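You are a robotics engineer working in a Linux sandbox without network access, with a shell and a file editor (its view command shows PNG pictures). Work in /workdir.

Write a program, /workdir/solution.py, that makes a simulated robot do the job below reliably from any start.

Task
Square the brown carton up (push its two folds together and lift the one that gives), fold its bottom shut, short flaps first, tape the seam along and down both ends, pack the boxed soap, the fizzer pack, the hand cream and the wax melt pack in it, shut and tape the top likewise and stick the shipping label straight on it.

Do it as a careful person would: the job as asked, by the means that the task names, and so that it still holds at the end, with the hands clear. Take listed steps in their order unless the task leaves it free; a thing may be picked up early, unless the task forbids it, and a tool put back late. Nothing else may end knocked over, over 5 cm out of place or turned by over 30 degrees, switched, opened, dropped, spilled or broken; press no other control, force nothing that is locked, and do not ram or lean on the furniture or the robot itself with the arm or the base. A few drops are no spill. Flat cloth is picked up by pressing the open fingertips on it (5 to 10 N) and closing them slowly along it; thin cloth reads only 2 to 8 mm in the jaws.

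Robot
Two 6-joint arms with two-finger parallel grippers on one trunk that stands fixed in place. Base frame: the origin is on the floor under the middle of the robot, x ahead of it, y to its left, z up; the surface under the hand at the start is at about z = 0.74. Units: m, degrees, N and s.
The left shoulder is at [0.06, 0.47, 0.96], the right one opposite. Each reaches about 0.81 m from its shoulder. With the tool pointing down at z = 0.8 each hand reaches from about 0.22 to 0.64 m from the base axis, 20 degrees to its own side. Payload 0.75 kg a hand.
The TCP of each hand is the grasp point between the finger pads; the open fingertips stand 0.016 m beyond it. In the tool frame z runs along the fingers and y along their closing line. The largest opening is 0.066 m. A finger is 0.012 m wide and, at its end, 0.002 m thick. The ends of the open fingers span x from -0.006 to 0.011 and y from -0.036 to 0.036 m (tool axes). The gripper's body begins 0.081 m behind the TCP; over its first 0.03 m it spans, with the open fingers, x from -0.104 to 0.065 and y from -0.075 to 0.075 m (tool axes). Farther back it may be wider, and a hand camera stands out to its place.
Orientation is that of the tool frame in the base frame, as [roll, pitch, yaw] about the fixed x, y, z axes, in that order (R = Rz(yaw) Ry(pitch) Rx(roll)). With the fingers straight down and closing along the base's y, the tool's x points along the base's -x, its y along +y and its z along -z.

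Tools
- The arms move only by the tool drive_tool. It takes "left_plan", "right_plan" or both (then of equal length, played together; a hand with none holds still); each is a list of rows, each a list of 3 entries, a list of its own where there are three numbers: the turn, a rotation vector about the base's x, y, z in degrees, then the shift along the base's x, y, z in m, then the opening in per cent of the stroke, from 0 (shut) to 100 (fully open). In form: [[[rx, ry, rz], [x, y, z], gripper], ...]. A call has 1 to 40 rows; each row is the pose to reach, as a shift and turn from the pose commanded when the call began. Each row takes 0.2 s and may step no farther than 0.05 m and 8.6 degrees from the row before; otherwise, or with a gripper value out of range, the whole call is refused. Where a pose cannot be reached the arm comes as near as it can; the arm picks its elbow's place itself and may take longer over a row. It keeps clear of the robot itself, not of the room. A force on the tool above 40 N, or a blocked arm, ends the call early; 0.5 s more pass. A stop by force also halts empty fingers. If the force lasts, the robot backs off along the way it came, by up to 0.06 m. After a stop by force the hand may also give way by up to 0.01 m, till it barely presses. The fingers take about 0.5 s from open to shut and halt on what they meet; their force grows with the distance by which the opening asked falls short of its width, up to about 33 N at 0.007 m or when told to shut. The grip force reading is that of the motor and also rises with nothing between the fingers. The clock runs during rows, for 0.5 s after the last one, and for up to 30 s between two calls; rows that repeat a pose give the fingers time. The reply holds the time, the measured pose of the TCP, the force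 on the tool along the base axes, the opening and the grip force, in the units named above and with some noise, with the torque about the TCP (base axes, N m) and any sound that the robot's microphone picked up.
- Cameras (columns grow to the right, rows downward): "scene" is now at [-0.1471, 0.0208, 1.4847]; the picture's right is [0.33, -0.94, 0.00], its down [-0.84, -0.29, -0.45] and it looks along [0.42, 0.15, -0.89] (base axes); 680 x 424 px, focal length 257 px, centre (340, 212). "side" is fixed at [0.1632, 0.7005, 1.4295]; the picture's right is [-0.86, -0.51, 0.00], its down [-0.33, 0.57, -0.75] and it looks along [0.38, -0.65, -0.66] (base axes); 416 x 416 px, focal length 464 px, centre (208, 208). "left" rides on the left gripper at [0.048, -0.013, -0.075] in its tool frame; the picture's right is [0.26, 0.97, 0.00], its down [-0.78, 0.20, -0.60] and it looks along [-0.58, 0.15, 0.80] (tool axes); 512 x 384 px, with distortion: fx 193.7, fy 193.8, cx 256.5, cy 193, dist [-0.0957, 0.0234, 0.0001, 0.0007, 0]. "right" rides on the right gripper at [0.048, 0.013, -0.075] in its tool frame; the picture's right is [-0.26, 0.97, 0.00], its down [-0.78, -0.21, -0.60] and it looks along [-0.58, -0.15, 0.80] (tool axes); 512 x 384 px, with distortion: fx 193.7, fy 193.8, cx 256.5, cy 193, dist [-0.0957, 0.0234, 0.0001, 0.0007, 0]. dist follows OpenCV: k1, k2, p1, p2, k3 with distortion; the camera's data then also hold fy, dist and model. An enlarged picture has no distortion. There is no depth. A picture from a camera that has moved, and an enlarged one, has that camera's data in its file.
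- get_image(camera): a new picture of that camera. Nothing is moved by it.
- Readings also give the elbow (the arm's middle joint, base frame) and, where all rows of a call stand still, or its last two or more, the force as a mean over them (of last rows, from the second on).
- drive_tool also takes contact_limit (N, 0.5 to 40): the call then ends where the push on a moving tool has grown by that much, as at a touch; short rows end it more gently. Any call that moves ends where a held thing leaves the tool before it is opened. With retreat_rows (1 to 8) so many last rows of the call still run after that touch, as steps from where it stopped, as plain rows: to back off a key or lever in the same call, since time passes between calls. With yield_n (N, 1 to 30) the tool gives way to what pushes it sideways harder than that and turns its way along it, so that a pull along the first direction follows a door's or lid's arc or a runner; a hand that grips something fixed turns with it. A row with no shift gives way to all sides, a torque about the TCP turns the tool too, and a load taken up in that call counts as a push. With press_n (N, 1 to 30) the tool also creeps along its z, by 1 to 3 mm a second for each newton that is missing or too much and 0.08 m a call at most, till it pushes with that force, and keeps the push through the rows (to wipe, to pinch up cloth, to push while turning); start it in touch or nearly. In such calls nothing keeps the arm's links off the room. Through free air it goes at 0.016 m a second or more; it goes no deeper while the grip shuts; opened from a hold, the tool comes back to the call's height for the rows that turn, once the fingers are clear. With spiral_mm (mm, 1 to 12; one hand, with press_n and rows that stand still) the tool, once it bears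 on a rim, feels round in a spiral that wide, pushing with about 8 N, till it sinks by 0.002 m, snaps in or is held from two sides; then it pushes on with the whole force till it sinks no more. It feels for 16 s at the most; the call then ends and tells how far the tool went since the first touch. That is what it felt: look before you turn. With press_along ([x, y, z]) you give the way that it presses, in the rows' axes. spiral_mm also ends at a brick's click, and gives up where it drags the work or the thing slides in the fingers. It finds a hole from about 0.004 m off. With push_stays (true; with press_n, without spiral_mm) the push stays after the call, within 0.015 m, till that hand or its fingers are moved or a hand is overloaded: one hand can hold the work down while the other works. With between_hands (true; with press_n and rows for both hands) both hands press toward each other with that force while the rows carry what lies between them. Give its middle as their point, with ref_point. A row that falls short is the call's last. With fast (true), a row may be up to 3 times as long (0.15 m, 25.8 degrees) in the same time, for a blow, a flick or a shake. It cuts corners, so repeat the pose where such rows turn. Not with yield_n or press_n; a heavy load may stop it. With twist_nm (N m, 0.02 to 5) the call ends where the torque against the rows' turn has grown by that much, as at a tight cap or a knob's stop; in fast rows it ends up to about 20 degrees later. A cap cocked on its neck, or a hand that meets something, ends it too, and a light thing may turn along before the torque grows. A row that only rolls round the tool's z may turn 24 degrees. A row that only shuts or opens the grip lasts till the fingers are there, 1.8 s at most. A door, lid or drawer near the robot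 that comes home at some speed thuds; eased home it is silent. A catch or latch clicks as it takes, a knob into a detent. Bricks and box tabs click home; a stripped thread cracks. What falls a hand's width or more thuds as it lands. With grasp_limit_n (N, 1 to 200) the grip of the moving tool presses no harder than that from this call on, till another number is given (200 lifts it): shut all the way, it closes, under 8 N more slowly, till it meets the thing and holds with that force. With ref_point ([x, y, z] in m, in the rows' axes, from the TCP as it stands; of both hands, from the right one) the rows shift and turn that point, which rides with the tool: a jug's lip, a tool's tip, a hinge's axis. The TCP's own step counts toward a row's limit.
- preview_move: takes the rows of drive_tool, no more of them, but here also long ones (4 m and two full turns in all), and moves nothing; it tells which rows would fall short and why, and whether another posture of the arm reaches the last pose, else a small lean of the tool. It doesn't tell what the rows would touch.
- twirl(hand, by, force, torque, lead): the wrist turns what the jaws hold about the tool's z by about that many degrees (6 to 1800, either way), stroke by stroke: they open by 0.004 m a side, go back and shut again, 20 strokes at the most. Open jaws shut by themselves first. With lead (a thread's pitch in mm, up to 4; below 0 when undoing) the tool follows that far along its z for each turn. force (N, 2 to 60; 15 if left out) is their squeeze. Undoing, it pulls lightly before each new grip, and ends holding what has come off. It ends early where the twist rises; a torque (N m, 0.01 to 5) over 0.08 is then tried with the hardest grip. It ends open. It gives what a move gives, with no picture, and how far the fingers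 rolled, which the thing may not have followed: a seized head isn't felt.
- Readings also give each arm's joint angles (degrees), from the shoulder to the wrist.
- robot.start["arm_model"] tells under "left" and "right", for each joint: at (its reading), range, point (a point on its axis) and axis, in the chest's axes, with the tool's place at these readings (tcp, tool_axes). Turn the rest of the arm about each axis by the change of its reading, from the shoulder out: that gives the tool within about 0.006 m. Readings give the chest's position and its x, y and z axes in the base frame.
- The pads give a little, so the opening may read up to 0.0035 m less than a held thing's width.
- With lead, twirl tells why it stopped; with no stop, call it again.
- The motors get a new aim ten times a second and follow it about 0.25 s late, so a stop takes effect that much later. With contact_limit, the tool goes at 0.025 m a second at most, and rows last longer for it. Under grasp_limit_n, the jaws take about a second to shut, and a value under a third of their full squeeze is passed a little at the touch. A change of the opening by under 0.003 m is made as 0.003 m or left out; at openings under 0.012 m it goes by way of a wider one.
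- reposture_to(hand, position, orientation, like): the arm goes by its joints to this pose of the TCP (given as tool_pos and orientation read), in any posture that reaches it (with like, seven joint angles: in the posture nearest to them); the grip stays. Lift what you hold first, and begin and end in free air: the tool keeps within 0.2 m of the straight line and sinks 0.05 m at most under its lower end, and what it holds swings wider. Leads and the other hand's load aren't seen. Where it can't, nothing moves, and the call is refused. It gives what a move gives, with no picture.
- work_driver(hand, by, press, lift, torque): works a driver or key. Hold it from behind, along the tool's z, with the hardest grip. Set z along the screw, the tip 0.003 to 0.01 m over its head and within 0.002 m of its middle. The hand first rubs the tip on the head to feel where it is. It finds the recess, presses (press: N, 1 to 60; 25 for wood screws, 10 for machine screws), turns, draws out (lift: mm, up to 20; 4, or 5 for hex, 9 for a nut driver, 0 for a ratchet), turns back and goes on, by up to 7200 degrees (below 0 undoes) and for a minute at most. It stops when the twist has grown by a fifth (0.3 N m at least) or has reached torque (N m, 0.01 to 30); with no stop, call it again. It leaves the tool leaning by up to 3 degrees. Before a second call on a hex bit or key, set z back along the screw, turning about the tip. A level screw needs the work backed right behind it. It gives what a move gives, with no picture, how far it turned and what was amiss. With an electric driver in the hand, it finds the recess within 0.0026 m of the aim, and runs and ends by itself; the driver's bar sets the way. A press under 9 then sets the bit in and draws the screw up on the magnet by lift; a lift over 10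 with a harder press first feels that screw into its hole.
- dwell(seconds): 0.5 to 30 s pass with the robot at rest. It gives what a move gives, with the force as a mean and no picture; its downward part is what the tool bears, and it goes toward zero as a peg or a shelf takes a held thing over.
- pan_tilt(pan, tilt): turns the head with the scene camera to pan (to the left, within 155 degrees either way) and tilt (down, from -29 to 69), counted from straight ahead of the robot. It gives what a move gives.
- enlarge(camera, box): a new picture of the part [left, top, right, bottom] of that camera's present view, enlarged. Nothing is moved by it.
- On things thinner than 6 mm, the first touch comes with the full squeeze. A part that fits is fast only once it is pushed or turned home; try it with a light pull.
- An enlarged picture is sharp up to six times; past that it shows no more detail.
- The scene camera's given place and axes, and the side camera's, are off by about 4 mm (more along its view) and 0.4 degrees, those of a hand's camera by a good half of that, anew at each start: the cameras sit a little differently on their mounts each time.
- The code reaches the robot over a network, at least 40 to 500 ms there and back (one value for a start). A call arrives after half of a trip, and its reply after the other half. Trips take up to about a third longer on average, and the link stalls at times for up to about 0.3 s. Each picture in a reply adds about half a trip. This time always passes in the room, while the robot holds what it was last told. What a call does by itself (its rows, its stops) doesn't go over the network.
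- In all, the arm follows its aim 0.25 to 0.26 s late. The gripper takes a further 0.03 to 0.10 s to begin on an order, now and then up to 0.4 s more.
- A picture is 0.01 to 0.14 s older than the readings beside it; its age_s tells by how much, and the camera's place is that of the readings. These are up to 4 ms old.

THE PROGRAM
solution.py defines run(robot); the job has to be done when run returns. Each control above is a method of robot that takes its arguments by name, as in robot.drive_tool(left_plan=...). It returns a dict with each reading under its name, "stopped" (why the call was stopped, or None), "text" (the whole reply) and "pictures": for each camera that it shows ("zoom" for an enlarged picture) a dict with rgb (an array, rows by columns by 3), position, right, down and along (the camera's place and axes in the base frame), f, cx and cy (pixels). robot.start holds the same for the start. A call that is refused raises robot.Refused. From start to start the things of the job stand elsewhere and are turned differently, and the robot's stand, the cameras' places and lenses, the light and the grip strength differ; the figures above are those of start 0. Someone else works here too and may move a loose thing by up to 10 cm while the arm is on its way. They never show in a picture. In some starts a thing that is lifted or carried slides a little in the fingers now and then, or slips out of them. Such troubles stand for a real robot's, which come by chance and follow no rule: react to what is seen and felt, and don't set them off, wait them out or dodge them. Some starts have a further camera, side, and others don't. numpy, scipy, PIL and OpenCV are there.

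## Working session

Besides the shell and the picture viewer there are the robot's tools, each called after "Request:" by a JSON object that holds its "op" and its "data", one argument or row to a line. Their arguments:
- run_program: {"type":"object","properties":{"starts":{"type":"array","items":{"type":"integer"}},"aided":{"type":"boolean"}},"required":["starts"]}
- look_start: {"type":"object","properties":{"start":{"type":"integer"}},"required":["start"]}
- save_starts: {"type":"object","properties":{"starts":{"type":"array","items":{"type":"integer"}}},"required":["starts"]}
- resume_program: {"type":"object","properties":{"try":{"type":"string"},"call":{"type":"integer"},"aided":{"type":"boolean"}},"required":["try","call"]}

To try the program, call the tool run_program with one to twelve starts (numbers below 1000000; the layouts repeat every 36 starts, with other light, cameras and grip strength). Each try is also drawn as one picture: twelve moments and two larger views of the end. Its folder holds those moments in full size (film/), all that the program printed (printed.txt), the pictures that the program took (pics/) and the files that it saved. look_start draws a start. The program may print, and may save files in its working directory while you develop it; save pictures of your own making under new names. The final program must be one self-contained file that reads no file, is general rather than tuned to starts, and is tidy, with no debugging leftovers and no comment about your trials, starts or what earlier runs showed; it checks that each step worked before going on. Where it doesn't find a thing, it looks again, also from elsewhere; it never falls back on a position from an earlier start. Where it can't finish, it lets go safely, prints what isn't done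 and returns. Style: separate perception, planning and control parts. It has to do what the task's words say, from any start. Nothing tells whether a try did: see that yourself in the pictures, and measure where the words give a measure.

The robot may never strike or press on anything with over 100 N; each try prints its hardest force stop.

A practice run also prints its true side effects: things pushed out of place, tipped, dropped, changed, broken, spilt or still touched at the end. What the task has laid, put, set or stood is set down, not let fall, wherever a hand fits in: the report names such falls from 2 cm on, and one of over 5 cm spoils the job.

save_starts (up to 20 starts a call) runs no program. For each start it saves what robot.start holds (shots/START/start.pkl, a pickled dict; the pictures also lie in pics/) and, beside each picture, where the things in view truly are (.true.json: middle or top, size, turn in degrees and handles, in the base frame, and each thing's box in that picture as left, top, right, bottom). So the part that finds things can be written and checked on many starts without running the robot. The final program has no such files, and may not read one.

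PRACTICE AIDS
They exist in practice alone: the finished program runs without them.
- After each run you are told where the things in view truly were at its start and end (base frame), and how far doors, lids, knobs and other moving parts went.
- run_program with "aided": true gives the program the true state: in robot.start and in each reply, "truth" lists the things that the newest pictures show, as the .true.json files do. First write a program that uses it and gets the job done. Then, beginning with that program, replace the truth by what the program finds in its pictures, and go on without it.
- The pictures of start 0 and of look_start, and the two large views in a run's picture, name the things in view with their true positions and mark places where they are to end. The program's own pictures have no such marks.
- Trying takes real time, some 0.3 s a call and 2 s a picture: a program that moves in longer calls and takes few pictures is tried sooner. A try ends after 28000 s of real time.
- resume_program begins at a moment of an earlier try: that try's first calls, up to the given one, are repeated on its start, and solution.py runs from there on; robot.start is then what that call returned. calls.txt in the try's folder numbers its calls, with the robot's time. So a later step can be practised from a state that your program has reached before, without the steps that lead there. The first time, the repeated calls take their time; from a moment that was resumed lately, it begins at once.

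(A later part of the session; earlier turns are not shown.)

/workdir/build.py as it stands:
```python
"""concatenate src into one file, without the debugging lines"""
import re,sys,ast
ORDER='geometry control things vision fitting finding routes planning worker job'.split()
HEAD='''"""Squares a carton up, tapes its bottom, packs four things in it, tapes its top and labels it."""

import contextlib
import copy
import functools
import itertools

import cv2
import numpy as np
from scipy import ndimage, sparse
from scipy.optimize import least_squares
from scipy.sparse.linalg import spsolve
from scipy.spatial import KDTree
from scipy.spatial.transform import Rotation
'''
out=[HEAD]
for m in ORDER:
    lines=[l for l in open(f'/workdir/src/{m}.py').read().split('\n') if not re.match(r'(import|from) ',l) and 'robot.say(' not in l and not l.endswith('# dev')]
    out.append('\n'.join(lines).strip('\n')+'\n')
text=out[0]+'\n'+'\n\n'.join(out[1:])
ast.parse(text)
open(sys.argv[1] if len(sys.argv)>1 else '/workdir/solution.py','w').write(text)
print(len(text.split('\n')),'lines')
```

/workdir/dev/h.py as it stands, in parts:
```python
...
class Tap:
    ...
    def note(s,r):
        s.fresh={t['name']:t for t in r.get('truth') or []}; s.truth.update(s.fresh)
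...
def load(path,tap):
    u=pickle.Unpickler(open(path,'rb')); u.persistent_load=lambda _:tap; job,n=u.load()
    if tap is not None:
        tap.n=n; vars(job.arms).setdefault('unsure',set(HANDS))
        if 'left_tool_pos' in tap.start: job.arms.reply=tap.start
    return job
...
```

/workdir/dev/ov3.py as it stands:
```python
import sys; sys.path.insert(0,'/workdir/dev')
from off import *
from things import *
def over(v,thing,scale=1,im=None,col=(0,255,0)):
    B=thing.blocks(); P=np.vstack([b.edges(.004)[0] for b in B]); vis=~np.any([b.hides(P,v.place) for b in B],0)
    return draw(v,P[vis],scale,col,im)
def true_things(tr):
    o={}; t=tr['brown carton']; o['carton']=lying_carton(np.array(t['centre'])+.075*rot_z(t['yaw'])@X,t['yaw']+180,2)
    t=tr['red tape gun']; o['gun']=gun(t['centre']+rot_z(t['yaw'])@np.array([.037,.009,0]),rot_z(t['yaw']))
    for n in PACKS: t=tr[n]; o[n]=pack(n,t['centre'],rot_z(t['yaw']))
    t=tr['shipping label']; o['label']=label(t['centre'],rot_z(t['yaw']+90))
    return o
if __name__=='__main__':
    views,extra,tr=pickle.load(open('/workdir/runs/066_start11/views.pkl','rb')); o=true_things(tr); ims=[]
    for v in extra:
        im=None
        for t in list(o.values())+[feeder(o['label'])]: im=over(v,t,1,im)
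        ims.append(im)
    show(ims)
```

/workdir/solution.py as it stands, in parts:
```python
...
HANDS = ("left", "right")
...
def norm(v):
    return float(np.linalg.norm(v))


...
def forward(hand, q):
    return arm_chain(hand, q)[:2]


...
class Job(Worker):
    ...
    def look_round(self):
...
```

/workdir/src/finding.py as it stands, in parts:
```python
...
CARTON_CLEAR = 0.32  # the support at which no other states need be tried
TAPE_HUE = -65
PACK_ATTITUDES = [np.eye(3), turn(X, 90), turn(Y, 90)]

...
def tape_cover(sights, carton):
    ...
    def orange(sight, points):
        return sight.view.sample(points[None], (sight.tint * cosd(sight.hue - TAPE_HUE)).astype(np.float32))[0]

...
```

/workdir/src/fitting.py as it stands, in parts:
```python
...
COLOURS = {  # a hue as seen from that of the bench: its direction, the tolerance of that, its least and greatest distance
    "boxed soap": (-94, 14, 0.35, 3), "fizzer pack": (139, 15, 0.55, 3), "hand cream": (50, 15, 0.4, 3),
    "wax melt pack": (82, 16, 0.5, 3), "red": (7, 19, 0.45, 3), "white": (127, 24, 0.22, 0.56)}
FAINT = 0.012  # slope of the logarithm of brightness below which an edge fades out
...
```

Request:
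{"op": "run_program", "data": {
  "starts": [23,24,25,26,27,28,29,30,31,32]
}}

```text
start 23: the program ran to its end; ended at 470 s after 206 calls; force stops 0; side effects: none; picture: runs/104_start23/film.png
truly, at the start (base frame, m): brown carton middle [0.388, 0.166, 0.742], turned -56.0 degrees; boxed soap middle [0.716, 0.219, 0.763], turned 99.0 degrees; brown carton inside top [0.351, 0.141, 0.819], turned -56.0 degrees; fizzer pack middle [0.699, 0.322, 0.767], turned 99.0 degrees; hand cream middle [0.634, 0.208, 0.764], turned 99.0 degrees; wax melt pack middle [0.62, 0.312, 0.761], turned 99.0 degrees; shipping label middle [0.463, -0.188, 0.815], turned -92.0 degrees; brown carton back bottom flap middle [0.399, -0.008, 0.751], turned to 0.0 degrees (shut 90.0, open 0.0); brown carton front bottom flap middle [0.314, 0.116, 0.742], turned to 0.0 degrees (shut 90.0, open 0.0); brown carton left top flap middle [0.438, 0.243, 0.749], turned to 0.0 degrees (shut 90.0, open 0.0); brown carton left bottom flap middle [0.298, 0.147, 0.749], turned to 0.0 degrees (shut 90.0, open 0.0); brown carton back wall middle [0.472, 0.042, 0.751], turned to 178.0 degrees (shut 90.0, open 0.0); brown carton front top flap middle [0.461, 0.216, 0.742], turned to 0.0 degrees (shut 90.0, open 0.0); label feeder middle [0.489, -0.189, 0.777], turned -92.0 degrees; brown carton left wall middle [0.368, 0.195, 0.749], turned to 2.0 degrees (shut 90.0, open 0.0); pink rosette middle [0.537, 0.574, 0.786], turned -90.0 degrees
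truly, at the end (base frame, m): brown carton middle [0.388, 0.166, 0.742], turned -56.0 degrees; boxed soap middle [0.716, 0.219, 0.763], turned 99.0 degrees; brown carton inside top [0.351, 0.141, 0.819], turned -56.0 degrees; fizzer pack middle [0.699, 0.322, 0.767], turned 99.0 degrees; hand cream middle [0.634, 0.208, 0.764], turned 99.0 degrees; wax melt pack middle [0.62, 0.312, 0.761], turned 99.0 degrees; shipping label middle [0.463, -0.188, 0.815], turned -92.0 degrees; pink rosette middle [0.537, 0.574, 0.786], turned -90.0 degrees; hat box price card middle [0.611, 0.57, 0.783], turned -90.0 degrees; greeting card pick middle [0.678, 0.572, 0.805], turned -90.0 degrees; green foam riser middle [0.618, 0.677, 0.777], turned -90.0 degrees
truly, parts that move: brown carton back bottom flap turns from 90 (shut) to 0 (open) degrees: 0 at the start, 0 to 0 on the way, 0 at the end; brown carton front bottom flap turns from 90 (shut) to 0 (open) degrees: 0 at the start, 0 to 0 on the way, 0 at the end; brown carton left top flap turns from 90 (shut) to 0 (open) degrees: 0 at the start, 0 to 0 on the way, 0 at the end; brown carton left bottom flap turns from 90 (shut) to 0 (open) degrees: 0 at the start, 0 to 0 on the way, 0 at the end; brown carton back wall turns from 90 (shut) to 0 (open) degrees: 178 at the start, 178 to 178 on the way, 178 at the end; brown carton front top flap turns from 90 (shut) to 0 (open) degrees: 0 at the start, 0 to 0 on the way, 0 at the end; brown carton left wall turns from 90 (shut) to 0 (open) degrees: 2 at the start, 2 to 2 on the way, 2 at the end; brown carton back top flap turns from 90 (shut) to 0 (open) degrees: 0.1 at the start, 0.1 to 0.1 on the way, 0.1 at the end
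Trying to look round: 'tape'.
Trying to look round: 'tape'.
Trying to look round: 'tape'.
Trying to look round: 'tape'.
Not done: look round; square the carton up; stand it bottom up; fold the bottom shut; tape the bottom; lay the carton down; stand it upright; spread the top flaps; pack the four things; fold the top shut; tape the top; put the tape gun back; stick the label on.

start 24: the program ran to its end; ended at 523 s after 206 calls; force stops 0; side effects: none; picture: runs/104_start24/film.png
truly, at the start (base frame, m): brown carton middle [0.411, 0.024, 0.742], turned -88.0 degrees; boxed soap middle [0.581, 0.192, 0.763], turned 31.0 degrees; brown carton inside top [0.366, 0.023, 0.818], turned -88.0 degrees; fizzer pack middle [0.67, 0.245, 0.767], turned 31.0 degrees; hand cream middle [0.541, 0.264, 0.764], turned 31.0 degrees; wax melt pack middle [0.632, 0.316, 0.761], turned 31.0 degrees; shipping label middle [0.374, -0.327, 0.815], turned -97.0 degrees; brown carton back bottom flap middle [0.326, -0.128, 0.751], turned to 0.0 degrees (shut 90.0, open 0.0); brown carton back wall middle [0.415, -0.126, 0.751], turned to 178.0 degrees (shut 90.0, open 0.0); brown carton front bottom flap middle [0.322, 0.022, 0.742], turned to 0.0 degrees (shut 90.0, open 0.0); brown carton left bottom flap middle [0.325, 0.057, 0.748], turned to 0.0 degrees (shut 90.0, open 0.0); brown carton left wall middle [0.41, 0.059, 0.748], turned to 2.0 degrees (shut 90.0, open 0.0); pink soap rose middle [0.6, 0.908, 0.789], turned -90.0 degrees; brown carton back top flap middle [0.504, -0.123, 0.751], turned to 0.0 degrees (shut 90.0, open 0.0); label feeder middle [0.4, -0.33, 0.777], turned -97.0 degrees; brown carton front top flap middle [0.5, 0.027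, 0.742], turned to 0.0 degrees (shut 90.0, open 0.0)
truly, at the end (base frame, m): brown carton middle [0.411, 0.024, 0.742], turned -88.0 degrees; boxed soap middle [0.581, 0.192, 0.763], turned 31.0 degrees; brown carton inside top [0.366, 0.023, 0.818], turned -88.0 degrees; fizzer pack middle [0.67, 0.245, 0.767], turned 31.0 degrees; hand cream middle [0.541, 0.264, 0.764], turned 31.0 degrees; wax melt pack middle [0.632, 0.316, 0.761], turned 31.0 degrees; shipping label middle [0.374, -0.327, 0.815], turned -97.0 degrees; label feeder middle [0.4, -0.33, 0.777], turned -97.0 degrees; pink rosette middle [0.588, 0.424, 0.786], turned -90.0 degrees
truly, parts that move: brown carton back bottom flap turns from 90 (shut) to 0 (open) degrees: 0 at the start, 0 to 0 on the way, 0 at the end; brown carton back wall turns from 90 (shut) to 0 (open) degrees: 178 at the start, 178 to 178 on the way, 178 at the end; brown carton front bottom flap turns from 90 (shut) to 0 (open) degrees: 0 at the start, 0 to 0 on the way, 0 at the end; brown carton left bottom flap turns from 90 (shut) to 0 (open) degrees: 0 at the start, 0 to 0 on the way, 0 at the end; brown carton left wall turns from 90 (shut) to 0 (open) degrees: 2 at the start, 2 to 2 on the way, 2 at the end; brown carton back top flap turns from 90 (shut) to 0 (open) degrees: 0 at the start, 0 to 0 on the way, 0 at the end; brown carton front top flap turns from 90 (shut) to 0 (open) degrees: 0 at the start, 0 to 0 on the way, 0 at the end; brown carton left top flap turns from 90 (shut) to 0 (open) degrees: 0 at the start, 0 to 0 on the way, 0 at the end
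Trying to look round: 'tape'.
Trying to look round: 'tape'.
Trying to look round: 'tape'.
Trying to look round: 'tape'.
Not done: look round; square the carton up; stand it bottom up; fold the bottom shut; tape the bottom; lay the carton down; stand it upright; spread the top flaps; pack the four things; fold the top shut; tape the top; put the tape gun back; stick the label on.

start 25: the program ran to its end; ended at 468 s after 206 calls; force stops 0; side effects: none; picture: runs/104_start25/film.png
truly, at the start (base frame, m): brown carton middle [0.353, 0.087, 0.742], turned -79.0 degrees; boxed soap middle [0.521, 0.343, 0.763], turned -88.0 degrees; brown carton inside top [0.309, 0.079, 0.818], turned -79.0 degrees; fizzer pack middle [0.524, 0.239, 0.767], turned -88.0 degrees; hand cream middle [0.603, 0.343, 0.764], turned -88.0 degrees; wax melt pack middle [0.604, 0.238, 0.761], turned -88.0 degrees; shipping label middle [0.341, -0.29, 0.815], turned -88.0 degrees; brown carton back wall middle [0.382, -0.06, 0.751], turned to 178.0 degrees (shut 90.0, open 0.0); brown carton back bottom flap middle [0.295, -0.077, 0.751], turned to 0.0 degrees (shut 90.0, open 0.0); order board middle [0.562, 0.292, 0.744], turned -88.0 degrees; pink rosette middle [0.538, 0.474, 0.786], turned -90.0 degrees; brown carton back top flap middle [0.469, -0.042, 0.751], turned to 0.0 degrees (shut 90.0, open 0.0); brown carton left top flap middle [0.429, 0.139, 0.748], turned to 0.0 degrees (shut 90.0, open 0.0); brown carton front bottom flap middle [0.266, 0.07, 0.742], turned to 0.0 degrees (shut 90.0, open 0.0); brown carton left wall middle [0.346, 0.122, 0.748], turned to 2.0 degrees (shut 90.0, open 0.0); brown carton left bottom flap middle [0.263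, 0.105, 0.748], turned to 0.0 degrees (shut 90.0, open 0.0)
truly, at the end (base frame, m): brown carton middle [0.353, 0.087, 0.742], turned -79.0 degrees; boxed soap middle [0.521, 0.343, 0.763], turned -88.0 degrees; brown carton inside top [0.309, 0.079, 0.818], turned -79.0 degrees; fizzer pack middle [0.524, 0.239, 0.767], turned -88.0 degrees; hand cream middle [0.603, 0.343, 0.764], turned -88.0 degrees; wax melt pack middle [0.604, 0.238, 0.761], turned -88.0 degrees; shipping label middle [0.341, -0.29, 0.815], turned -88.0 degrees; pink rosette middle [0.538, 0.474, 0.786], turned -90.0 degrees; hat box price card middle [0.612, 0.47, 0.783], turned -90.0 degrees; green foam riser middle [0.618, 0.577, 0.777], turned -90.0 degrees; greeting card pick middle [0.678, 0.472, 0.805], turned -90.0 degrees; label feeder middle [0.367, -0.29, 0.777], turned -88.0 degrees
truly, parts that move: brown carton back wall turns from 90 (shut) to 0 (open) degrees: 178 at the start, 178 to 178 on the way, 178 at the end; brown carton back bottom flap turns from 90 (shut) to 0 (open) degrees: 0 at the start, 0 to 0 on the way, 0 at the end; brown carton back top flap turns from 90 (shut) to 0 (open) degrees: 0 at the start, 0 to 0 on the way, 0 at the end; brown carton left top flap turns from 90 (shut) to 0 (open) degrees: 0 at the start, 0 to 0 on the way, 0 at the end; brown carton front bottom flap turns from 90 (shut) to 0 (open) degrees: 0 at the start, 0 to 0 on the way, 0 at the end; brown carton left wall turns from 90 (shut) to 0 (open) degrees: 2 at the start, 2 to 2 on the way, 2 at the end; brown carton left bottom flap turns from 90 (shut) to 0 (open) degrees: 0 at the start, 0 to 0 on the way, 0 at the end; brown carton front top flap turns from 90 (shut)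 to 0 (open) degrees: 0 at the start, 0 to 0 on the way, 0 at the end
Trying to look round: 'tape'.
Trying to look round: 'tape'.
Trying to look round: 'tape'.
Trying to look round: 'tape'.
Not done: look round; square the carton up; stand it bottom up; fold the bottom shut; tape the bottom; lay the carton down; stand it upright; spread the top flaps; pack the four things; fold the top shut; tape the top; put the tape gun back; stick the label on.

start 26: the program ran to its end; ended at 502 s after 206 calls; force stops 0; side effects: none; picture: runs/104_start26/film.png
truly, at the start (base frame, m): brown carton middle [0.401, 0.153, 0.742], turned -69.0 degrees; boxed soap middle [0.705, 0.298, 0.763], turned 166.0 degrees; brown carton inside top [0.359, 0.137, 0.818], turned -69.0 degrees; fizzer pack middle [0.604, 0.323, 0.767], turned 166.0 degrees; hand cream middle [0.683, 0.219, 0.764], turned 166.0 degrees; wax melt pack middle [0.582, 0.247, 0.761], turned 166.0 degrees; shipping label middle [0.347, -0.258, 0.815], turned -98.0 degrees; brown carton back bottom flap middle [0.373, -0.019, 0.751], turned to 0.0 degrees (shut 90.0, open 0.0); brown carton front bottom flap middle [0.318, 0.121, 0.742], turned to 0.0 degrees (shut 90.0, open 0.0); brown carton left wall middle [0.388, 0.186, 0.748], turned to 2.0 degrees (shut 90.0, open 0.0); brown carton back wall middle [0.455, 0.013, 0.751], turned to 178.0 degrees (shut 90.0, open 0.0); brown carton left top flap middle [0.467, 0.217, 0.748], turned to 0.0 degrees (shut 90.0, open 0.0); brown carton left bottom flap middle [0.309, 0.155, 0.748], turned to 0.0 degrees (shut 90.0, open 0.0); brown carton front top flap middle [0.484, 0.185, 0.742], turned to 0.0 degrees (shut 90.0, open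 0.0); pink rosette middle [0.537, 0.474, 0.786], turned -90.0 degrees; label feeder middle [0.373, -0.262, 0.777], turned -98.0 degrees
truly, at the end (base frame, m): brown carton middle [0.401, 0.153, 0.742], turned -69.0 degrees; boxed soap middle [0.705, 0.298, 0.763], turned 166.0 degrees; brown carton inside top [0.359, 0.137, 0.818], turned -69.0 degrees; fizzer pack middle [0.604, 0.323, 0.767], turned 166.0 degrees; hand cream middle [0.683, 0.219, 0.764], turned 166.0 degrees; wax melt pack middle [0.582, 0.247, 0.761], turned 166.0 degrees; shipping label middle [0.347, -0.258, 0.815], turned -98.0 degrees; pink rosette middle [0.537, 0.474, 0.786], turned -90.0 degrees; hat box price card middle [0.611, 0.47, 0.783], turned -90.0 degrees; green foam riser middle [0.618, 0.577, 0.777], turned -90.0 degrees; greeting card pick middle [0.678, 0.472, 0.805], turned -90.0 degrees
truly, parts that move: brown carton back bottom flap turns from 90 (shut) to 0 (open) degrees: 0 at the start, 0 to 0 on the way, 0 at the end; brown carton front bottom flap turns from 90 (shut) to 0 (open) degrees: 0 at the start, 0 to 0 on the way, 0 at the end; brown carton left wall turns from 90 (shut) to 0 (open) degrees: 2 at the start, 2 to 2 on the way, 2 at the end; brown carton back wall turns from 90 (shut) to 0 (open) degrees: 178 at the start, 178 to 178 on the way, 178 at the end; brown carton left top flap turns from 90 (shut) to 0 (open) degrees: 0 at the start, 0 to 0 on the way, 0 at the end; brown carton left bottom flap turns from 90 (shut) to 0 (open) degrees: 0 at the start, 0 to 0 on the way, 0 at the end; brown carton front top flap turns from 90 (shut) to 0 (open) degrees: 0 at the start, 0 to 0 on the way, 0 at the end; brown carton back top flap turns from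 90 (shut) to 0 (open) degrees: 0 at the start, 0 to 0 on the way, 0 at the end
Trying to look round: 'tape'.
Trying to look round: 'tape'.
Trying to look round: 'tape'.
Trying to look round: 'tape'.
Not done: look round; square the carton up; stand it bottom up; fold the bottom shut; tape the bottom; lay the carton down; stand it upright; spread the top flaps; pack the four things; fold the top shut; tape the top; put the tape gun back; stick the label on.

start 27: the program ran to its end; ended at 519 s after 206 calls; force stops 0; side effects: none; picture: runs/104_start27/film.png
truly, at the start (base frame, m): brown carton middle [0.353, 0.115, 0.742], turned -90.0 degrees; boxed soap middle [0.548, 0.322, 0.763], turned -90.0 degrees; brown carton inside top [0.308, 0.115, 0.818], turned -90.0 degrees; fizzer pack middle [0.548, 0.218, 0.767], turned -90.0 degrees; hand cream middle [0.63, 0.32, 0.764], turned -90.0 degrees; wax melt pack middle [0.628, 0.215, 0.761], turned -90.0 degrees; shipping label middle [0.333, -0.225, 0.815], turned -90.0 degrees; brown carton back bottom flap middle [0.264, -0.035, 0.751], turned to 0.0 degrees (shut 90.0, open 0.0); brown carton back wall middle [0.353, -0.035, 0.751], turned to 178.0 degrees (shut 90.0, open 0.0); brown carton back top flap middle [0.442, -0.035, 0.751], turned to 0.0 degrees (shut 90.0, open 0.0); brown carton front bottom flap middle [0.264, 0.115, 0.742], turned to 0.0 degrees (shut 90.0, open 0.0); label feeder middle [0.359, -0.225, 0.777], turned -90.0 degrees; brown carton left bottom flap middle [0.268, 0.15, 0.748], turned to 0.0 degrees (shut 90.0, open 0.0); brown carton left wall middle [0.353, 0.15, 0.748], turned to 2.0 degrees (shut 90.0, open 0.0); brown carton front top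 flap middle [0.442, 0.115, 0.742], turned to 0.0 degrees (shut 90.0, open 0.0); brown carton left top flap middle [0.438, 0.15, 0.748], turned to 0.0 degrees (shut 90.0, open 0.0)
truly, at the end (base frame, m): brown carton middle [0.353, 0.115, 0.742], turned -90.0 degrees; boxed soap middle [0.548, 0.322, 0.763], turned -90.0 degrees; brown carton inside top [0.308, 0.115, 0.818], turned -90.0 degrees; fizzer pack middle [0.548, 0.218, 0.767], turned -90.0 degrees; hand cream middle [0.63, 0.32, 0.764], turned -90.0 degrees; wax melt pack middle [0.628, 0.215, 0.761], turned -90.0 degrees; shipping label middle [0.333, -0.225, 0.815], turned -90.0 degrees; pink rosette middle [0.488, 0.524, 0.786], turned -90.0 degrees; hat box price card middle [0.562, 0.52, 0.783], turned -90.0 degrees; greeting card pick middle [0.628, 0.522, 0.805], turned -90.0 degrees; green foam riser middle [0.568, 0.627, 0.777], turned -90.0 degrees; trimmings board middle [0.598, 0.585, 0.759], turned -90.0 degrees
truly, parts that move: brown carton back bottom flap turns from 90 (shut) to 0 (open) degrees: 0 at the start, 0 to 0 on the way, 0 at the end; brown carton back wall turns from 90 (shut) to 0 (open) degrees: 178 at the start, 178 to 178 on the way, 178 at the end; brown carton back top flap turns from 90 (shut) to 0 (open) degrees: 0 at the start, 0 to 0 on the way, 0 at the end; brown carton front bottom flap turns from 90 (shut) to 0 (open) degrees: 0 at the start, 0 to 0 on the way, 0 at the end; brown carton left bottom flap turns from 90 (shut) to 0 (open) degrees: 0 at the start, 0 to 0 on the way, 0 at the end; brown carton left wall turns from 90 (shut) to 0 (open) degrees: 2 at the start, 2 to 2 on the way, 2 at the end; brown carton front top flap turns from 90 (shut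) to 0 (open) degrees: 0 at the start, 0 to 0 on the way, 0 at the end; brown carton left top flap turns from 90 (shut) to 0 (open) degrees: 0 at the start, 0 to 0 on the way, 0 at the end
Trying to look round: 'tape'.
Trying to look round: 'tape'.
Trying to look round: 'tape'.
Trying to look round: 'tape'.
Not done: look round; square the carton up; stand it bottom up; fold the bottom shut; tape the bottom; lay the carton down; stand it upright; spread the top flaps; pack the four things; fold the top shut; tape the top; put the tape gun back; stick the label on.

start 28: the program ran to its end; ended at 428 s after 206 calls; force stops 0; side effects: none; picture: runs/104_start28/film.png
truly, at the start (base frame, m): brown carton middle [0.254, 0.03, 0.742], turned -88.0 degrees; boxed soap middle [0.58, 0.215, 0.763], turned -169.0 degrees; brown carton inside top [0.209, 0.029, 0.818], turned -88.0 degrees; fizzer pack middle [0.478, 0.195, 0.767], turned -169.0 degrees; hand cream middle [0.594, 0.134, 0.764], turned -169.0 degrees; wax melt pack middle [0.49, 0.116, 0.761], turned -169.0 degrees; shipping label middle [0.353, -0.314, 0.815], turned -82.0 degrees; brown carton back top flap middle [0.348, -0.117, 0.751], turned to 0.0 degrees (shut 90.0, open 0.0); brown carton back wall middle [0.259, -0.12, 0.751], turned to 178.0 degrees (shut 90.0, open 0.0); label feeder middle [0.379, -0.311, 0.777], turned -82.0 degrees; brown carton back bottom flap middle [0.17, -0.123, 0.751], turned to 0.0 degrees (shut 90.0, open 0.0); brown carton front top flap middle [0.343, 0.033, 0.742], turned to 0.0 degrees (shut 90.0, open 0.0); brown carton left top flap middle [0.338, 0.068, 0.748], turned to 0.0 degrees (shut 90.0, open 0.0); brown carton left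 wall middle [0.253, 0.065, 0.748], turned to 2.0 degrees (shut 90.0, open 0.0); pink rosette middle [0.438, 0.424, 0.786], turned -90.0 degrees; order board middle [0.537, 0.166, 0.744], turned -169.0 degrees
truly, at the end (base frame, m): brown carton middle [0.254, 0.03, 0.742], turned -88.0 degrees; boxed soap middle [0.58, 0.215, 0.763], turned -169.0 degrees; brown carton inside top [0.209, 0.029, 0.818], turned -88.0 degrees; fizzer pack middle [0.478, 0.195, 0.767], turned -169.0 degrees; hand cream middle [0.594, 0.134, 0.764], turned -169.0 degrees; wax melt pack middle [0.49, 0.116, 0.761], turned -169.0 degrees; shipping label middle [0.353, -0.314, 0.815], turned -82.0 degrees; pink rosette middle [0.438, 0.424, 0.786], turned -90.0 degrees; green foam riser middle [0.518, 0.527, 0.777], turned -90.0 degrees; greeting card pick middle [0.578, 0.422, 0.805], turned -90.0 degrees; hat box price card middle [0.512, 0.42, 0.783], turned -90.0 degrees; pink hat box middle [0.536, 0.73, 0.781], turned -90.0 degrees; pink soap rose middle [0.651, 0.552, 0.789], turned -90.0 degrees; trimmings board middle [0.548, 0.485, 0.759], turned -90.0 degrees; pink soap rose middle [0.651, 0.485, 0.789], turned -90.0 degrees; pink soap rose middle [0.45, 0.908, 0.789], turned -90.0 degrees
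truly, parts that move: brown carton back top flap turns from 90 (shut) to 0 (open) degrees: 0 at the start, 0 to 0 on the way, 0 at the end; brown carton back wall turns from 90 (shut) to 0 (open) degrees: 178 at the start, 178 to 178 on the way, 178 at the end; brown carton back bottom flap turns from 90 (shut) to 0 (open) degrees: 0 at the start, 0 to 0 on the way, 0 at the end; brown carton front top flap turns from 90 (shut) to 0 (open) degrees: 0 at the start, 0 to 0 on the way, 0 at the end; brown carton left top flap turns from 90 (shut) to 0 (open) degrees: 0 at the start, 0 to 0 on the way, 0 at the end; brown carton left wall turns from 90 (shut) to 0 (open) degrees: 2 at the start, 2 to 2 on the way, 2 at the end; brown carton left bottom flap turns from 90 (shut) to 0 (open) degrees: 0 at the start, 0 to 0 on the way, 0 at the end; brown carton right wall turns from 90 (shut) to 0 (open) degrees: 2 at the start, 2 to 2 on the way, 2 at the end
Trying to look round: 'tape'.
Trying to look round: 'tape'.
Trying to look round: 'tape'.
Trying to look round: 'tape'.
Not done: look round; square the carton up; stand it bottom up; fold the bottom shut; tape the bottom; lay the carton down; stand it upright; spread the top flaps; pack the four things; fold the top shut; tape the top; put the tape gun back; stick the label on.

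start 29: the program ran to its end; ended at 493 s after 206 calls; force stops 0; side effects: none; picture: runs/104_start29/film.png
truly, at the start (base frame, m): brown carton middle [0.403, 0.11, 0.742], turned -88.0 degrees; boxed soap middle [0.619, 0.183, 0.763], turned 35.0 degrees; brown carton inside top [0.359, 0.109, 0.818], turned -88.0 degrees; fizzer pack middle [0.705, 0.242, 0.767], turned 35.0 degrees; hand cream middle [0.574, 0.251, 0.764], turned 35.0 degrees; wax melt pack middle [0.662, 0.309, 0.761], turned 35.0 degrees; shipping label middle [0.352, -0.271, 0.815], turned -80.0 degrees; pink rosette middle [0.538, 0.474, 0.786], turned -90.0 degrees; brown carton back bottom flap middle [0.319, -0.042, 0.751], turned to 0.0 degrees (shut 90.0, open 0.0); brown carton back wall middle [0.408, -0.039, 0.751], turned to 178.0 degrees (shut 90.0, open 0.0); brown carton left wall middle [0.402, 0.145, 0.748], turned to 2.0 degrees (shut 90.0, open 0.0); hat box price card middle [0.612, 0.47, 0.783], turned -90.0 degrees; brown carton left bottom flap middle [0.317, 0.143, 0.748], turned to 0.0 degrees (shut 90.0, open 0.0); brown carton left top flap middle [0.487, 0.148, 0.748], turned to 0.0 degrees (shut 90.0, open 0.0); brown carton front bottom flap middle [0.315, 0.108, 0.742], turned to 0.0 degrees (shut 90.0, open 0.0); greeting card pick middle [0.678, 0.472, 0.805], turned -90.0 degrees
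truly, at the end (base frame, m): brown carton middle [0.403, 0.11, 0.742], turned -88.0 degrees; boxed soap middle [0.619, 0.183, 0.763], turned 35.0 degrees; brown carton inside top [0.359, 0.109, 0.818], turned -88.0 degrees; fizzer pack middle [0.705, 0.242, 0.767], turned 35.0 degrees; hand cream middle [0.574, 0.251, 0.764], turned 35.0 degrees; wax melt pack middle [0.662, 0.309, 0.761], turned 35.0 degrees; shipping label middle [0.352, -0.271, 0.815], turned -80.0 degrees; pink rosette middle [0.538, 0.474, 0.786], turned -90.0 degrees; hat box price card middle [0.612, 0.47, 0.783], turned -90.0 degrees; green foam riser middle [0.618, 0.577, 0.777], turned -90.0 degrees; greeting card pick middle [0.678, 0.472, 0.805], turned -90.0 degrees
truly, parts that move: brown carton back bottom flap turns from 90 (shut) to 0 (open) degrees: 0 at the start, 0 to 0 on the way, 0 at the end; brown carton back wall turns from 90 (shut) to 0 (open) degrees: 178 at the start, 178 to 178 on the way, 178 at the end; brown carton left wall turns from 90 (shut) to 0 (open) degrees: 2 at the start, 2 to 2 on the way, 2 at the end; brown carton left bottom flap turns from 90 (shut) to 0 (open) degrees: 0 at the start, 0 to 0 on the way, 0 at the end; brown carton left top flap turns from 90 (shut) to 0 (open) degrees: 0 at the start, 0 to 0 on the way, 0 at the end; brown carton front bottom flap turns from 90 (shut) to 0 (open) degrees: 0 at the start, 0 to 0 on the way, 0 at the end; brown carton front top flap turns from 90 (shut) to 0 (open) degrees: 0 at the start, 0 to 0 on the way, 0 at the end; brown carton back top flap turns from 90 (shut) to 0 (open) degrees: 0 at the start, 0 to 0 on the way, 0 at the end
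Trying to look round: 'tape'.
Trying to look round: 'tape'.
Trying to look round: 'tape'.
Trying to look round: 'tape'.
Not done: look round; square the carton up; stand it bottom up; fold the bottom shut; tape the bottom; lay the carton down; stand it upright; spread the top flaps; pack the four things; fold the top shut; tape the top; put the tape gun back; stick the label on.

start 30: the program ran to its end; ended at 437 s after 206 calls; force stops 0; side effects: none; picture: runs/104_start30/film.png
truly, at the start (base frame, m): brown carton middle [0.434, 0.06, 0.742], turned -104.0 degrees; boxed soap middle [0.693, 0.18, 0.763], turned 105.0 degrees; brown carton inside top [0.391, 0.07, 0.818], turned -104.0 degrees; fizzer pack middle [0.667, 0.28, 0.767], turned 105.0 degrees; hand cream middle [0.613, 0.161, 0.764], turned 105.0 degrees; wax melt pack middle [0.588, 0.263, 0.761], turned 105.0 degrees; shipping label middle [0.379, -0.319, 0.815], turned -99.0 degrees; brown carton back bottom flap middle [0.311, -0.064, 0.751], turned to 0.0 degrees (shut 90.0, open 0.0); brown carton back wall middle [0.397, -0.086, 0.751], turned to 178.0 degrees (shut 90.0, open 0.0); brown carton back top flap middle [0.483, -0.108, 0.751], turned to 0.0 degrees (shut 90.0, open 0.0); brown carton front bottom flap middle [0.348, 0.081, 0.742], turned to 0.0 degrees (shut 90.0, open 0.0); brown carton left bottom flap middle [0.36, 0.114, 0.748], turned to 0.0 degrees (shut 90.0, open 0.0); brown carton left wall middle [0.443, 0.094, 0.748], turned to 2.0 degrees (shut 90.0, open 0.0); brown carton front top flap middle [0.52, 0.038, 0.742], turned to 0.0 degrees (shut 90.0, open 0.0); label feeder middle [0.404, -0.323, 0.777], turned -99.0 degrees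; brown carton left top flap middle [0.525, 0.073, 0.748], turned to 0.0 degrees (shut 90.0, open 0.0)
truly, at the end (base frame, m): brown carton middle [0.434, 0.06, 0.742], turned -104.0 degrees; boxed soap middle [0.693, 0.18, 0.763], turned 105.0 degrees; brown carton inside top [0.391, 0.07, 0.818], turned -104.0 degrees; fizzer pack middle [0.667, 0.28, 0.767], turned 105.0 degrees; hand cream middle [0.613, 0.161, 0.764], turned 105.0 degrees; wax melt pack middle [0.588, 0.263, 0.761], turned 105.0 degrees; shipping label middle [0.379, -0.319, 0.815], turned -99.0 degrees; pink rosette middle [0.538, 0.424, 0.786], turned -90.0 degrees; label feeder middle [0.404, -0.323, 0.777], turned -99.0 degrees; green foam riser middle [0.618, 0.527, 0.777], turned -90.0 degrees; hat box price card middle [0.612, 0.42, 0.783], turned -90.0 degrees
truly, parts that move: brown carton back bottom flap turns from 90 (shut) to 0 (open) degrees: 0 at the start, 0 to 0 on the way, 0 at the end; brown carton back wall turns from 90 (shut) to 0 (open) degrees: 178 at the start, 178 to 178 on the way, 178 at the end; brown carton back top flap turns from 90 (shut) to 0 (open) degrees: 0 at the start, 0 to 0 on the way, 0 at the end; brown carton front bottom flap turns from 90 (shut) to 0 (open) degrees: 0 at the start, 0 to 0 on the way, 0 at the end; brown carton left bottom flap turns from 90 (shut) to 0 (open) degrees: 0 at the start, 0 to 0 on the way, 0 at the end; brown carton left wall turns from 90 (shut) to 0 (open) degrees: 2 at the start, 2 to 2 on the way, 2 at the end; brown carton front top flap turns from 90 (shut) to 0 (open) degrees: 0 at the start, 0 to 0 on the way, 0 at the end; brown carton left top flap turns from 90 (shut) to 0 (open) degrees: 0 at the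 start, 0 to 0 on the way, 0 at the end
Trying to look round: 'tape'.
Trying to look round: 'tape'.
Trying to look round: 'tape'.
Trying to look round: 'tape'.
Not done: look round; square the carton up; stand it bottom up; fold the bottom shut; tape the bottom; lay the carton down; stand it upright; spread the top flaps; pack the four things; fold the top shut; tape the top; put the tape gun back; stick the label on.

start 31: the program ran to its end; ended at 446 s after 206 calls; force stops 0; side effects: none; picture: runs/104_start31/film.png
truly, at the start (base frame, m): brown carton middle [0.391, 0.121, 0.742], turned -98.0 degrees; boxed soap middle [0.704, 0.186, 0.763], turned 104.0 degrees; brown carton inside top [0.347, 0.127, 0.818], turned -98.0 degrees; fizzer pack middle [0.678, 0.286, 0.767], turned 104.0 degrees; hand cream middle [0.624, 0.167, 0.764], turned 104.0 degrees; wax melt pack middle [0.6, 0.27, 0.761], turned 104.0 degrees; shipping label middle [0.357, -0.283, 0.815], turned -83.0 degrees; brown carton back wall middle [0.371, -0.027, 0.751], turned to 178.0 degrees (shut 90.0, open 0.0); brown carton back bottom flap middle [0.283, -0.015, 0.751], turned to 0.0 degrees (shut 90.0, open 0.0); brown carton back top flap middle [0.459, -0.039, 0.751], turned to 0.0 degrees (shut 90.0, open 0.0); label feeder middle [0.383, -0.28, 0.777], turned -83.0 degrees; brown carton front bottom flap middle [0.303, 0.133, 0.742], turned to 0.0 degrees (shut 90.0, open 0.0); brown carton left bottom flap middle [0.312, 0.168, 0.748], turned to 0.0 degrees (shut 90.0, open 0.0); brown carton left wall middle [0.396, 0.156, 0.748], turned to 2.0 degrees (shut 90.0, open 0.0); brown carton front top flap middle [0.479, 0.11, 0.742], turned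 to 0.0 degrees (shut 90.0, open 0.0); red tape gun middle [0.614, -0.083, 0.769], turned -94.0 degrees
truly, at the end (base frame, m): brown carton middle [0.391, 0.121, 0.742], turned -98.0 degrees; boxed soap middle [0.704, 0.186, 0.763], turned 104.0 degrees; brown carton inside top [0.347, 0.127, 0.818], turned -98.0 degrees; fizzer pack middle [0.678, 0.286, 0.767], turned 104.0 degrees; hand cream middle [0.624, 0.167, 0.764], turned 104.0 degrees; wax melt pack middle [0.6, 0.27, 0.761], turned 104.0 degrees; shipping label middle [0.357, -0.283, 0.815], turned -83.0 degrees; pink rosette middle [0.538, 0.474, 0.786], turned -90.0 degrees; hat box price card middle [0.612, 0.47, 0.783], turned -90.0 degrees; green foam riser middle [0.618, 0.577, 0.777], turned -90.0 degrees; greeting card pick middle [0.678, 0.472, 0.805], turned -90.0 degrees
truly, parts that move: brown carton back wall turns from 90 (shut) to 0 (open) degrees: 178 at the start, 178 to 178 on the way, 178 at the end; brown carton back bottom flap turns from 90 (shut) to 0 (open) degrees: 0 at the start, 0 to 0 on the way, 0 at the end; brown carton back top flap turns from 90 (shut) to 0 (open) degrees: 0 at the start, 0 to 0 on the way, 0 at the end; brown carton front bottom flap turns from 90 (shut) to 0 (open) degrees: 0 at the start, 0 to 0 on the way, 0 at the end; brown carton left bottom flap turns from 90 (shut) to 0 (open) degrees: 0 at the start, 0 to 0 on the way, 0 at the end; brown carton left wall turns from 90 (shut) to 0 (open) degrees: 2 at the start, 2 to 2 on the way, 2 at the end; brown carton front top flap turns from 90 (shut) to 0 (open) degrees: 0 at the start, 0 to 0 on the way, 0 at the end; brown carton left top flap turns from 90 (shut) to 0 (open) degrees: 0 at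 the start, 0 to 0 on the way, 0 at the end
Trying to look round: 'tape'.
Trying to look round: 'tape'.
Trying to look round: 'tape'.
Trying to look round: 'tape'.
Not done: look round; square the carton up; stand it bottom up; fold the bottom shut; tape the bottom; lay the carton down; stand it upright; spread the top flaps; pack the four things; fold the top shut; tape the top; put the tape gun back; stick the label on.

start 32: the program ran to its end; ended at 474 s after 206 calls; force stops 0; side effects: none; picture: runs/104_start32/film.png
truly, at the start (base frame, m): boxed soap middle [0.565, 0.233, 0.763], turned -19.0 degrees; brown carton inside top [0.362, 0.06, 0.818], turned -90.0 degrees; fizzer pack middle [0.663, 0.199, 0.767], turned -19.0 degrees; hand cream middle [0.594, 0.31, 0.764], turned -19.0 degrees; wax melt pack middle [0.693, 0.274, 0.761], turned -19.0 degrees; shipping label middle [0.345, -0.272, 0.815], turned -88.0 degrees; brown carton back bottom flap middle [0.317, -0.09, 0.751], turned to 0.0 degrees (shut 90.0, open 0.0); brown carton left bottom flap middle [0.322, 0.095, 0.748], turned to 0.0 degrees (shut 90.0, open 0.0); brown carton left wall middle [0.406, 0.095, 0.748], turned to 2.0 degrees (shut 90.0, open 0.0); brown carton back wall middle [0.406, -0.09, 0.751], turned to 178.0 degrees (shut 90.0, open 0.0); brown carton front bottom flap middle [0.318, 0.06, 0.742], turned to 0.0 degrees (shut 90.0, open 0.0); brown carton left top flap middle [0.491, 0.095, 0.748], turned to 0.0 degrees (shut 90.0, open 0.0); brown carton front top flap middle [0.495, 0.06, 0.742], turned to 0.0 degrees (shut 90.0, open 0.0); label feeder middle [0.371, -0.271, 0.777], turned -88.0 degrees; brown carton back top flap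 middle [0.495, -0.09, 0.751], turned to 0.0 degrees (shut 90.0, open 0.0); order board middle [0.627, 0.254, 0.744], turned -19.0 degrees
truly, at the end (base frame, m): brown carton middle [0.406, 0.06, 0.742], turned -90.0 degrees; boxed soap middle [0.565, 0.233, 0.763], turned -19.0 degrees; brown carton inside top [0.362, 0.06, 0.818], turned -90.0 degrees; fizzer pack middle [0.663, 0.199, 0.767], turned -19.0 degrees; hand cream middle [0.594, 0.31, 0.764], turned -19.0 degrees; wax melt pack middle [0.693, 0.274, 0.761], turned -19.0 degrees; shipping label middle [0.345, -0.272, 0.815], turned -88.0 degrees; pink rosette middle [0.538, 0.474, 0.786], turned -90.0 degrees; hat box price card middle [0.612, 0.47, 0.783], turned -90.0 degrees; green foam riser middle [0.618, 0.577, 0.777], turned -90.0 degrees; greeting card pick middle [0.678, 0.472, 0.805], turned -90.0 degrees
truly, parts that move: brown carton back bottom flap turns from 90 (shut) to 0 (open) degrees: 0 at the start, 0 to 0 on the way, 0 at the end; brown carton left bottom flap turns from 90 (shut) to 0 (open) degrees: 0 at the start, 0 to 0 on the way, 0 at the end; brown carton left wall turns from 90 (shut) to 0 (open) degrees: 2 at the start, 2 to 2 on the way, 2 at the end; brown carton back wall turns from 90 (shut) to 0 (open) degrees: 178 at the start, 178 to 178 on the way, 178 at the end; brown carton front bottom flap turns from 90 (shut) to 0 (open) degrees: 0 at the start, 0 to 0 on the way, 0 at the end; brown carton left top flap turns from 90 (shut) to 0 (open) degrees: 0 at the start, 0 to 0 on the way, 0 at the end; brown carton front top flap turns from 90 (shut) to 0 (open) degrees: 0 at the start, 0 to 0 on the way, 0 at the end; brown carton back top flap turns from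 90 (shut) to 0 (open) degrees: 0 at the start, 0 to 0 on the way, 0 at the end
Trying to look round: 'tape'.
Trying to look round: 'tape'.
Trying to look round: 'tape'.
Trying to look round: 'tape'.
Not done: look round; square the carton up; stand it bottom up; fold the bottom shut; tape the bottom; lay the carton down; stand it upright; spread the top flaps; pack the four things; fold the top shut; tape the top; put the tape gun back; stick the label on.
```

```bash
cd /workdir; awk '{print $1,$4,$8,$9}' /tmp/mem.log | sed -n '1~3p' | head -12 | tr '\n' ';'; echo; grep -n '"tape"' src/*.py | cut -c1-150; dev/p <<'E'
sub('fitting','"red": (7, 19, 0.45, 3),','"red": (7, 19, 0.45, 3), "tape": (-65, 16, 0.17, 3),')
sub('finding','TAPE_HUE = -65\n','')
sub('finding','sight.hue - TAPE_HUE','sight.hue - COLOURS["tape"][0]')
note("00:40 run 104 (unaided, built, 23..32): all 10 FAILED at once, my KeyError 'tape' (deleted colour). Restored. Always smoke-test the built file offline (dev/smoke.py). Left new layouts: 33,34,35")
E
python build.py; ls runs/104_start23 runs/104_start23/pics | head -20 | tr '\n' ' '; ls runs/104_start23/pics | wc -l; sed -n '1,3p;44,56p' runs/104_start23/calls.txt | cut -c1-200; cat dry.py | head -40
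```

```text
00:25:38 436 3548 0.16;00:27:08 916 3068 0.15;00:28:38 1379 2604 0.61;00:30:08 1601 2383 0.76;00:31:38 1677 2306 0.95;00:33:08 1683 2300 1.27;00:34:38 762 3222 1.56;00:36:08 392 3592 0.40;
src/job.py:427:        self.robot.say("tape", cover)
src/things.py:172:ROLL = [cylinder((0, 0), 0.054, -0.024, 0.024, colour="tape"), cylinder((0, 0), 0.0375, -0.023, HUB_TOP, colour="red")]
src/things.py:173:NOSE = [Block((0.075, -0.03, 0), (0.075, 0.001, 0.048), rot_z(-64), "tape"), cylinder(ROLLER, ROLLER_RADIUS, -0.025, 0.025)]
2830 lines
runs/104_start23: calls.txt film film.png pics printed.txt solution.py  runs/104_start23/pics: 000_left.json 000_left.png 000_right.json 000_right.png 000_scene.json 000_scene.png 000_side.json 000_side.png 006_scene.json 006_scene.png 007_zoom.json 208
1 1.3 s pan_tilt
2 7.0 s drive_tool
3 8.0 s reposture_to
44 98.9 s get_image
45 105.0 s drive_tool
46 108.2 s enlarge
47 111.7 s enlarge
48 113.4 s drive_tool
49 114.9 s drive_tool
50 117.0 s drive_tool
51 119.4 s drive_tool
52 121.0 s drive_tool
53 122.5 s drive_tool
54 123.7 s pan_tilt
55 124.8 s drive_tool
56 125.1 s get_image
"""kinematic dry run of solution.py (no physics)"""
import os,sys; os.environ['DRY']='1'; sys.path.insert(0,'/workdir/dev')
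from x import *
class Fake:
    class Refused(Exception): pass
    start={}
    def dwell(s,**k):
        r=dict(stopped=None,text='clock',clock=0)
        for h in HANDS:
            q=s.arms.aim[h]-s.arms.zero[h]; p,R=forward(h,q)
            r.update({h+'_tool_pos':p,h+'_orientation':Rotation.from_matrix(R).as_euler('xyz',degrees=True),h+'_joint angles':np.insert(q,2,0),h+'_force':np.zeros(3),h+'_wrist_torque':np.zeros(3),h+'_grip_force':0,h+'_grip_width':s.arms.grip[h]*.00066})
        return r
    def drive_tool(s,**k): return s.dwell()
    reposture_to=pan_tilt=get_image=enlarge=drive_tool
XA.pose=XA.aimed; XA.settle=lambda *a,**k:None; XA.rep=lambda *a,**k:None; XA.state=lambda *a,**k:None
Cameras.close_up=Cameras.take=lambda *a,**k:None
import solution; solution.run(Fake())
```

```bash
cd /workdir; cat > dev/smoke.py <<'E'
"""look_round of the BUILT file on the saved pictures of a run; saves the bench. args: run folders"""
import sys,os,json,pickle,glob,time; sys.path.insert(0,'/workdir')
import numpy as np, cv2
import solution as S
from solution import *
def pic(f):
    d=json.load(open(f[:-4]+'.json')); d['rgb']=cv2.imread(f)[...,::-1].copy(); return d
class Fake:
    class Refused(Exception): pass
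    def __init__(s,run):
        s.files=[f for f in sorted(glob.glob(f'/workdir/runs/{run}/pics/*.png')) if '/000_' not in f]; s.i=0
        s.start=pickle.load(open(f'/workdir/shots/{run.split("start")[1]}/start.pkl','rb'))
    def dwell(s,**k):
        r=dict(stopped=None,text='clock',clock=0)
        for h in HANDS:
            q=s.arms.aim[h]-s.arms.zero[h]; p,R=forward(h,q)
            r.update({h+'_tool_pos':p,h+'_orientation':Rotation.from_matrix(R).as_euler('xyz',degrees=True),h+'_joint angles':np.insert(q,2,0),h+'_force':np.zeros(3),h+'_grip_width':.066})
        return r
    drive_tool=reposture_to=pan_tilt=dwell
    def next(s,camera,**k):
        d=pic(s.files[s.i]); s.i+=1; return dict(pictures={camera:d,'zoom':d})
    get_image=next
    def enlarge(s,camera,box):
        if s.i<s.stop: return s.next(camera)
        w=pic(s.files[0]); mid=np.array([box[0]+box[2],box[1]+box[3]])/2; best=None
        for f in s.files[1:7]+s.files[23:25]:
            d=pic(f); k=d['f']/w['f']; m=np.array([w['cx'],w['cy']])+(np.array(d['rgb'].shape[1::-1])/2-[d['cx'],d['cy']])/k
            if best is None or norm(m-mid)<best[0]: best=norm(m-mid),d
        return dict(pictures={'zoom':best[1]})
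for run in sys.argv[1:]:
    r=Fake(run); r.stop=25 if run[:3]=='104' else 999; job=Job(r); r.arms=job.arms
    take=job.cameras.take
    def t(camera,box=None):
        if camera in HANDS: job.arms.reply=r.dwell()
        return take(camera,box)
    job.cameras.take=t
    try: job.look_round()
    except Exception as e: print(run,'FAIL',repr(e),list(job.things)); continue
    pickle.dump(job.bench,open(f'/tmp/bench{run.split("start")[1]}.pkl','wb')) if 0 else None
    pickle.dump(({n:(t.place,t.axes) for n,t in job.things.items()},job.bench.edge,job.things['unknown'].parts[0].centre),open(f'/tmp/b{run.split("start")[1]}.pkl','wb'))
    print(run,*[f'{n[:4]} {t.place[0]:.3f},{t.place[1]:.3f},{t.yaw:.0f}' for n,t in job.things.items() if n not in('board','feeder','unknown')],f'edge {job.bench.edge:.3f}',flush=True)
E
ls shots | tr '\n' ' '; ls runs/104_start23/pics | grep png | sed -n '5,32p' | tr '\n' ' '; cat dev/t3.py
```

```text
0 1 10 11 12 13 14 15 16 17 18 19 2 20 21 22 3 4 5 6 7 8 9 006_scene.png 007_zoom.png 008_zoom.png 009_zoom.png 010_zoom.png 011_zoom.png 012_zoom.png 015_left.png 017_left.png 020_left.png 023_left.png 026_left.png 029_left.png 031_left.png 034_left.png 039_right.png 041_right.png 044_right.png 047_right.png 050_right.png 053_right.png 055_right.png 058_right.png 061_zoom.png 062_zoom.png 073_scene.png 074_zoom.png 075_zoom.png import sys,time; sys.path.insert(0,'/workdir/dev')
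from ov3 import *
from planning import *
L=pickle.load(open('/workdir/dev/lay23.pkl','rb'))
f=lambda t:f'({t.place[0]:.3f},{t.place[1]:.3f},{t.yaw:.0f})'
for k in [int(a) for a in sys.argv[1:]] or range(23):
    o=dict(L[k]); clutter=o.pop('clutter'); b=Bench(o,o.pop('edge'),lambda *y:.42); t0=time.time(); s=f'{k:2} '
    flat,m=plan_opening(b); s+=f'open {f(flat)} {m*1000:.0f} '; o['carton']=tube_from(flat)
    W,m=plan_standing(b,False); s+=f'| W {f(W)} {m*1000:.0f} '; o['carton']=W
    g,m=plan_gun(gun_options(b),W)
    if g: s+=f"| gun {f(o['gun'])}>{f(g[0])} t{g[1]} {m*1000:.0f} k{plan_stance(o['gun'],g[0],b.solids('gun'))[1]*1000:.0f} "; o['gun']=g[0]
    o['carton']=W.folded(90,90)
    l,m=plan_lying(b); s+=f'| L {f(l)} {m*1000:.0f} '; o['carton']=l
    W,m=plan_standing(b,True); s+=f'| W2 {f(W)} {m*1000:.0f} '; g,m=plan_gun(gun_options(b),W); s+=f'{f(g[0])} {m*1000:.0f}' if g else ''
    print(s,f'{time.time()-t0:.0f}s',flush=True)
```

Request:
{"op": "save_starts", "data": {
  "starts": [23,24,25,26,27,28,29,30,31,32]
}}

```text
shots/23: start.pkl, pics/000_scene.true.json, pics/000_right.true.json, pics/000_left.true.json, pics/000_side.true.json
shots/24: start.pkl, pics/000_scene.true.json, pics/000_right.true.json, pics/000_left.true.json, pics/000_side.true.json
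shots/25: start.pkl, pics/000_scene.true.json, pics/000_right.true.json, pics/000_left.true.json, pics/000_side.true.json
shots/26: start.pkl, pics/000_scene.true.json, pics/000_right.true.json, pics/000_left.true.json, pics/000_side.true.json
shots/27: start.pkl, pics/000_scene.true.json, pics/000_right.true.json, pics/000_left.true.json, pics/000_side.true.json
shots/28: start.pkl, pics/000_scene.true.json, pics/000_right.true.json, pics/000_left.true.json, pics/000_side.true.json
shots/29: start.pkl, pics/000_scene.true.json, pics/000_right.true.json, pics/000_left.true.json, pics/000_side.true.json
shots/30: start.pkl, pics/000_scene.true.json, pics/000_right.true.json, pics/000_left.true.json, pics/000_side.true.json
shots/31: start.pkl, pics/000_scene.true.json, pics/000_right.true.json, pics/000_left.true.json, pics/000_side.true.json
shots/32: start.pkl, pics/000_scene.true.json, pics/000_right.true.json, pics/000_left.true.json, pics/000_side.true.json
```

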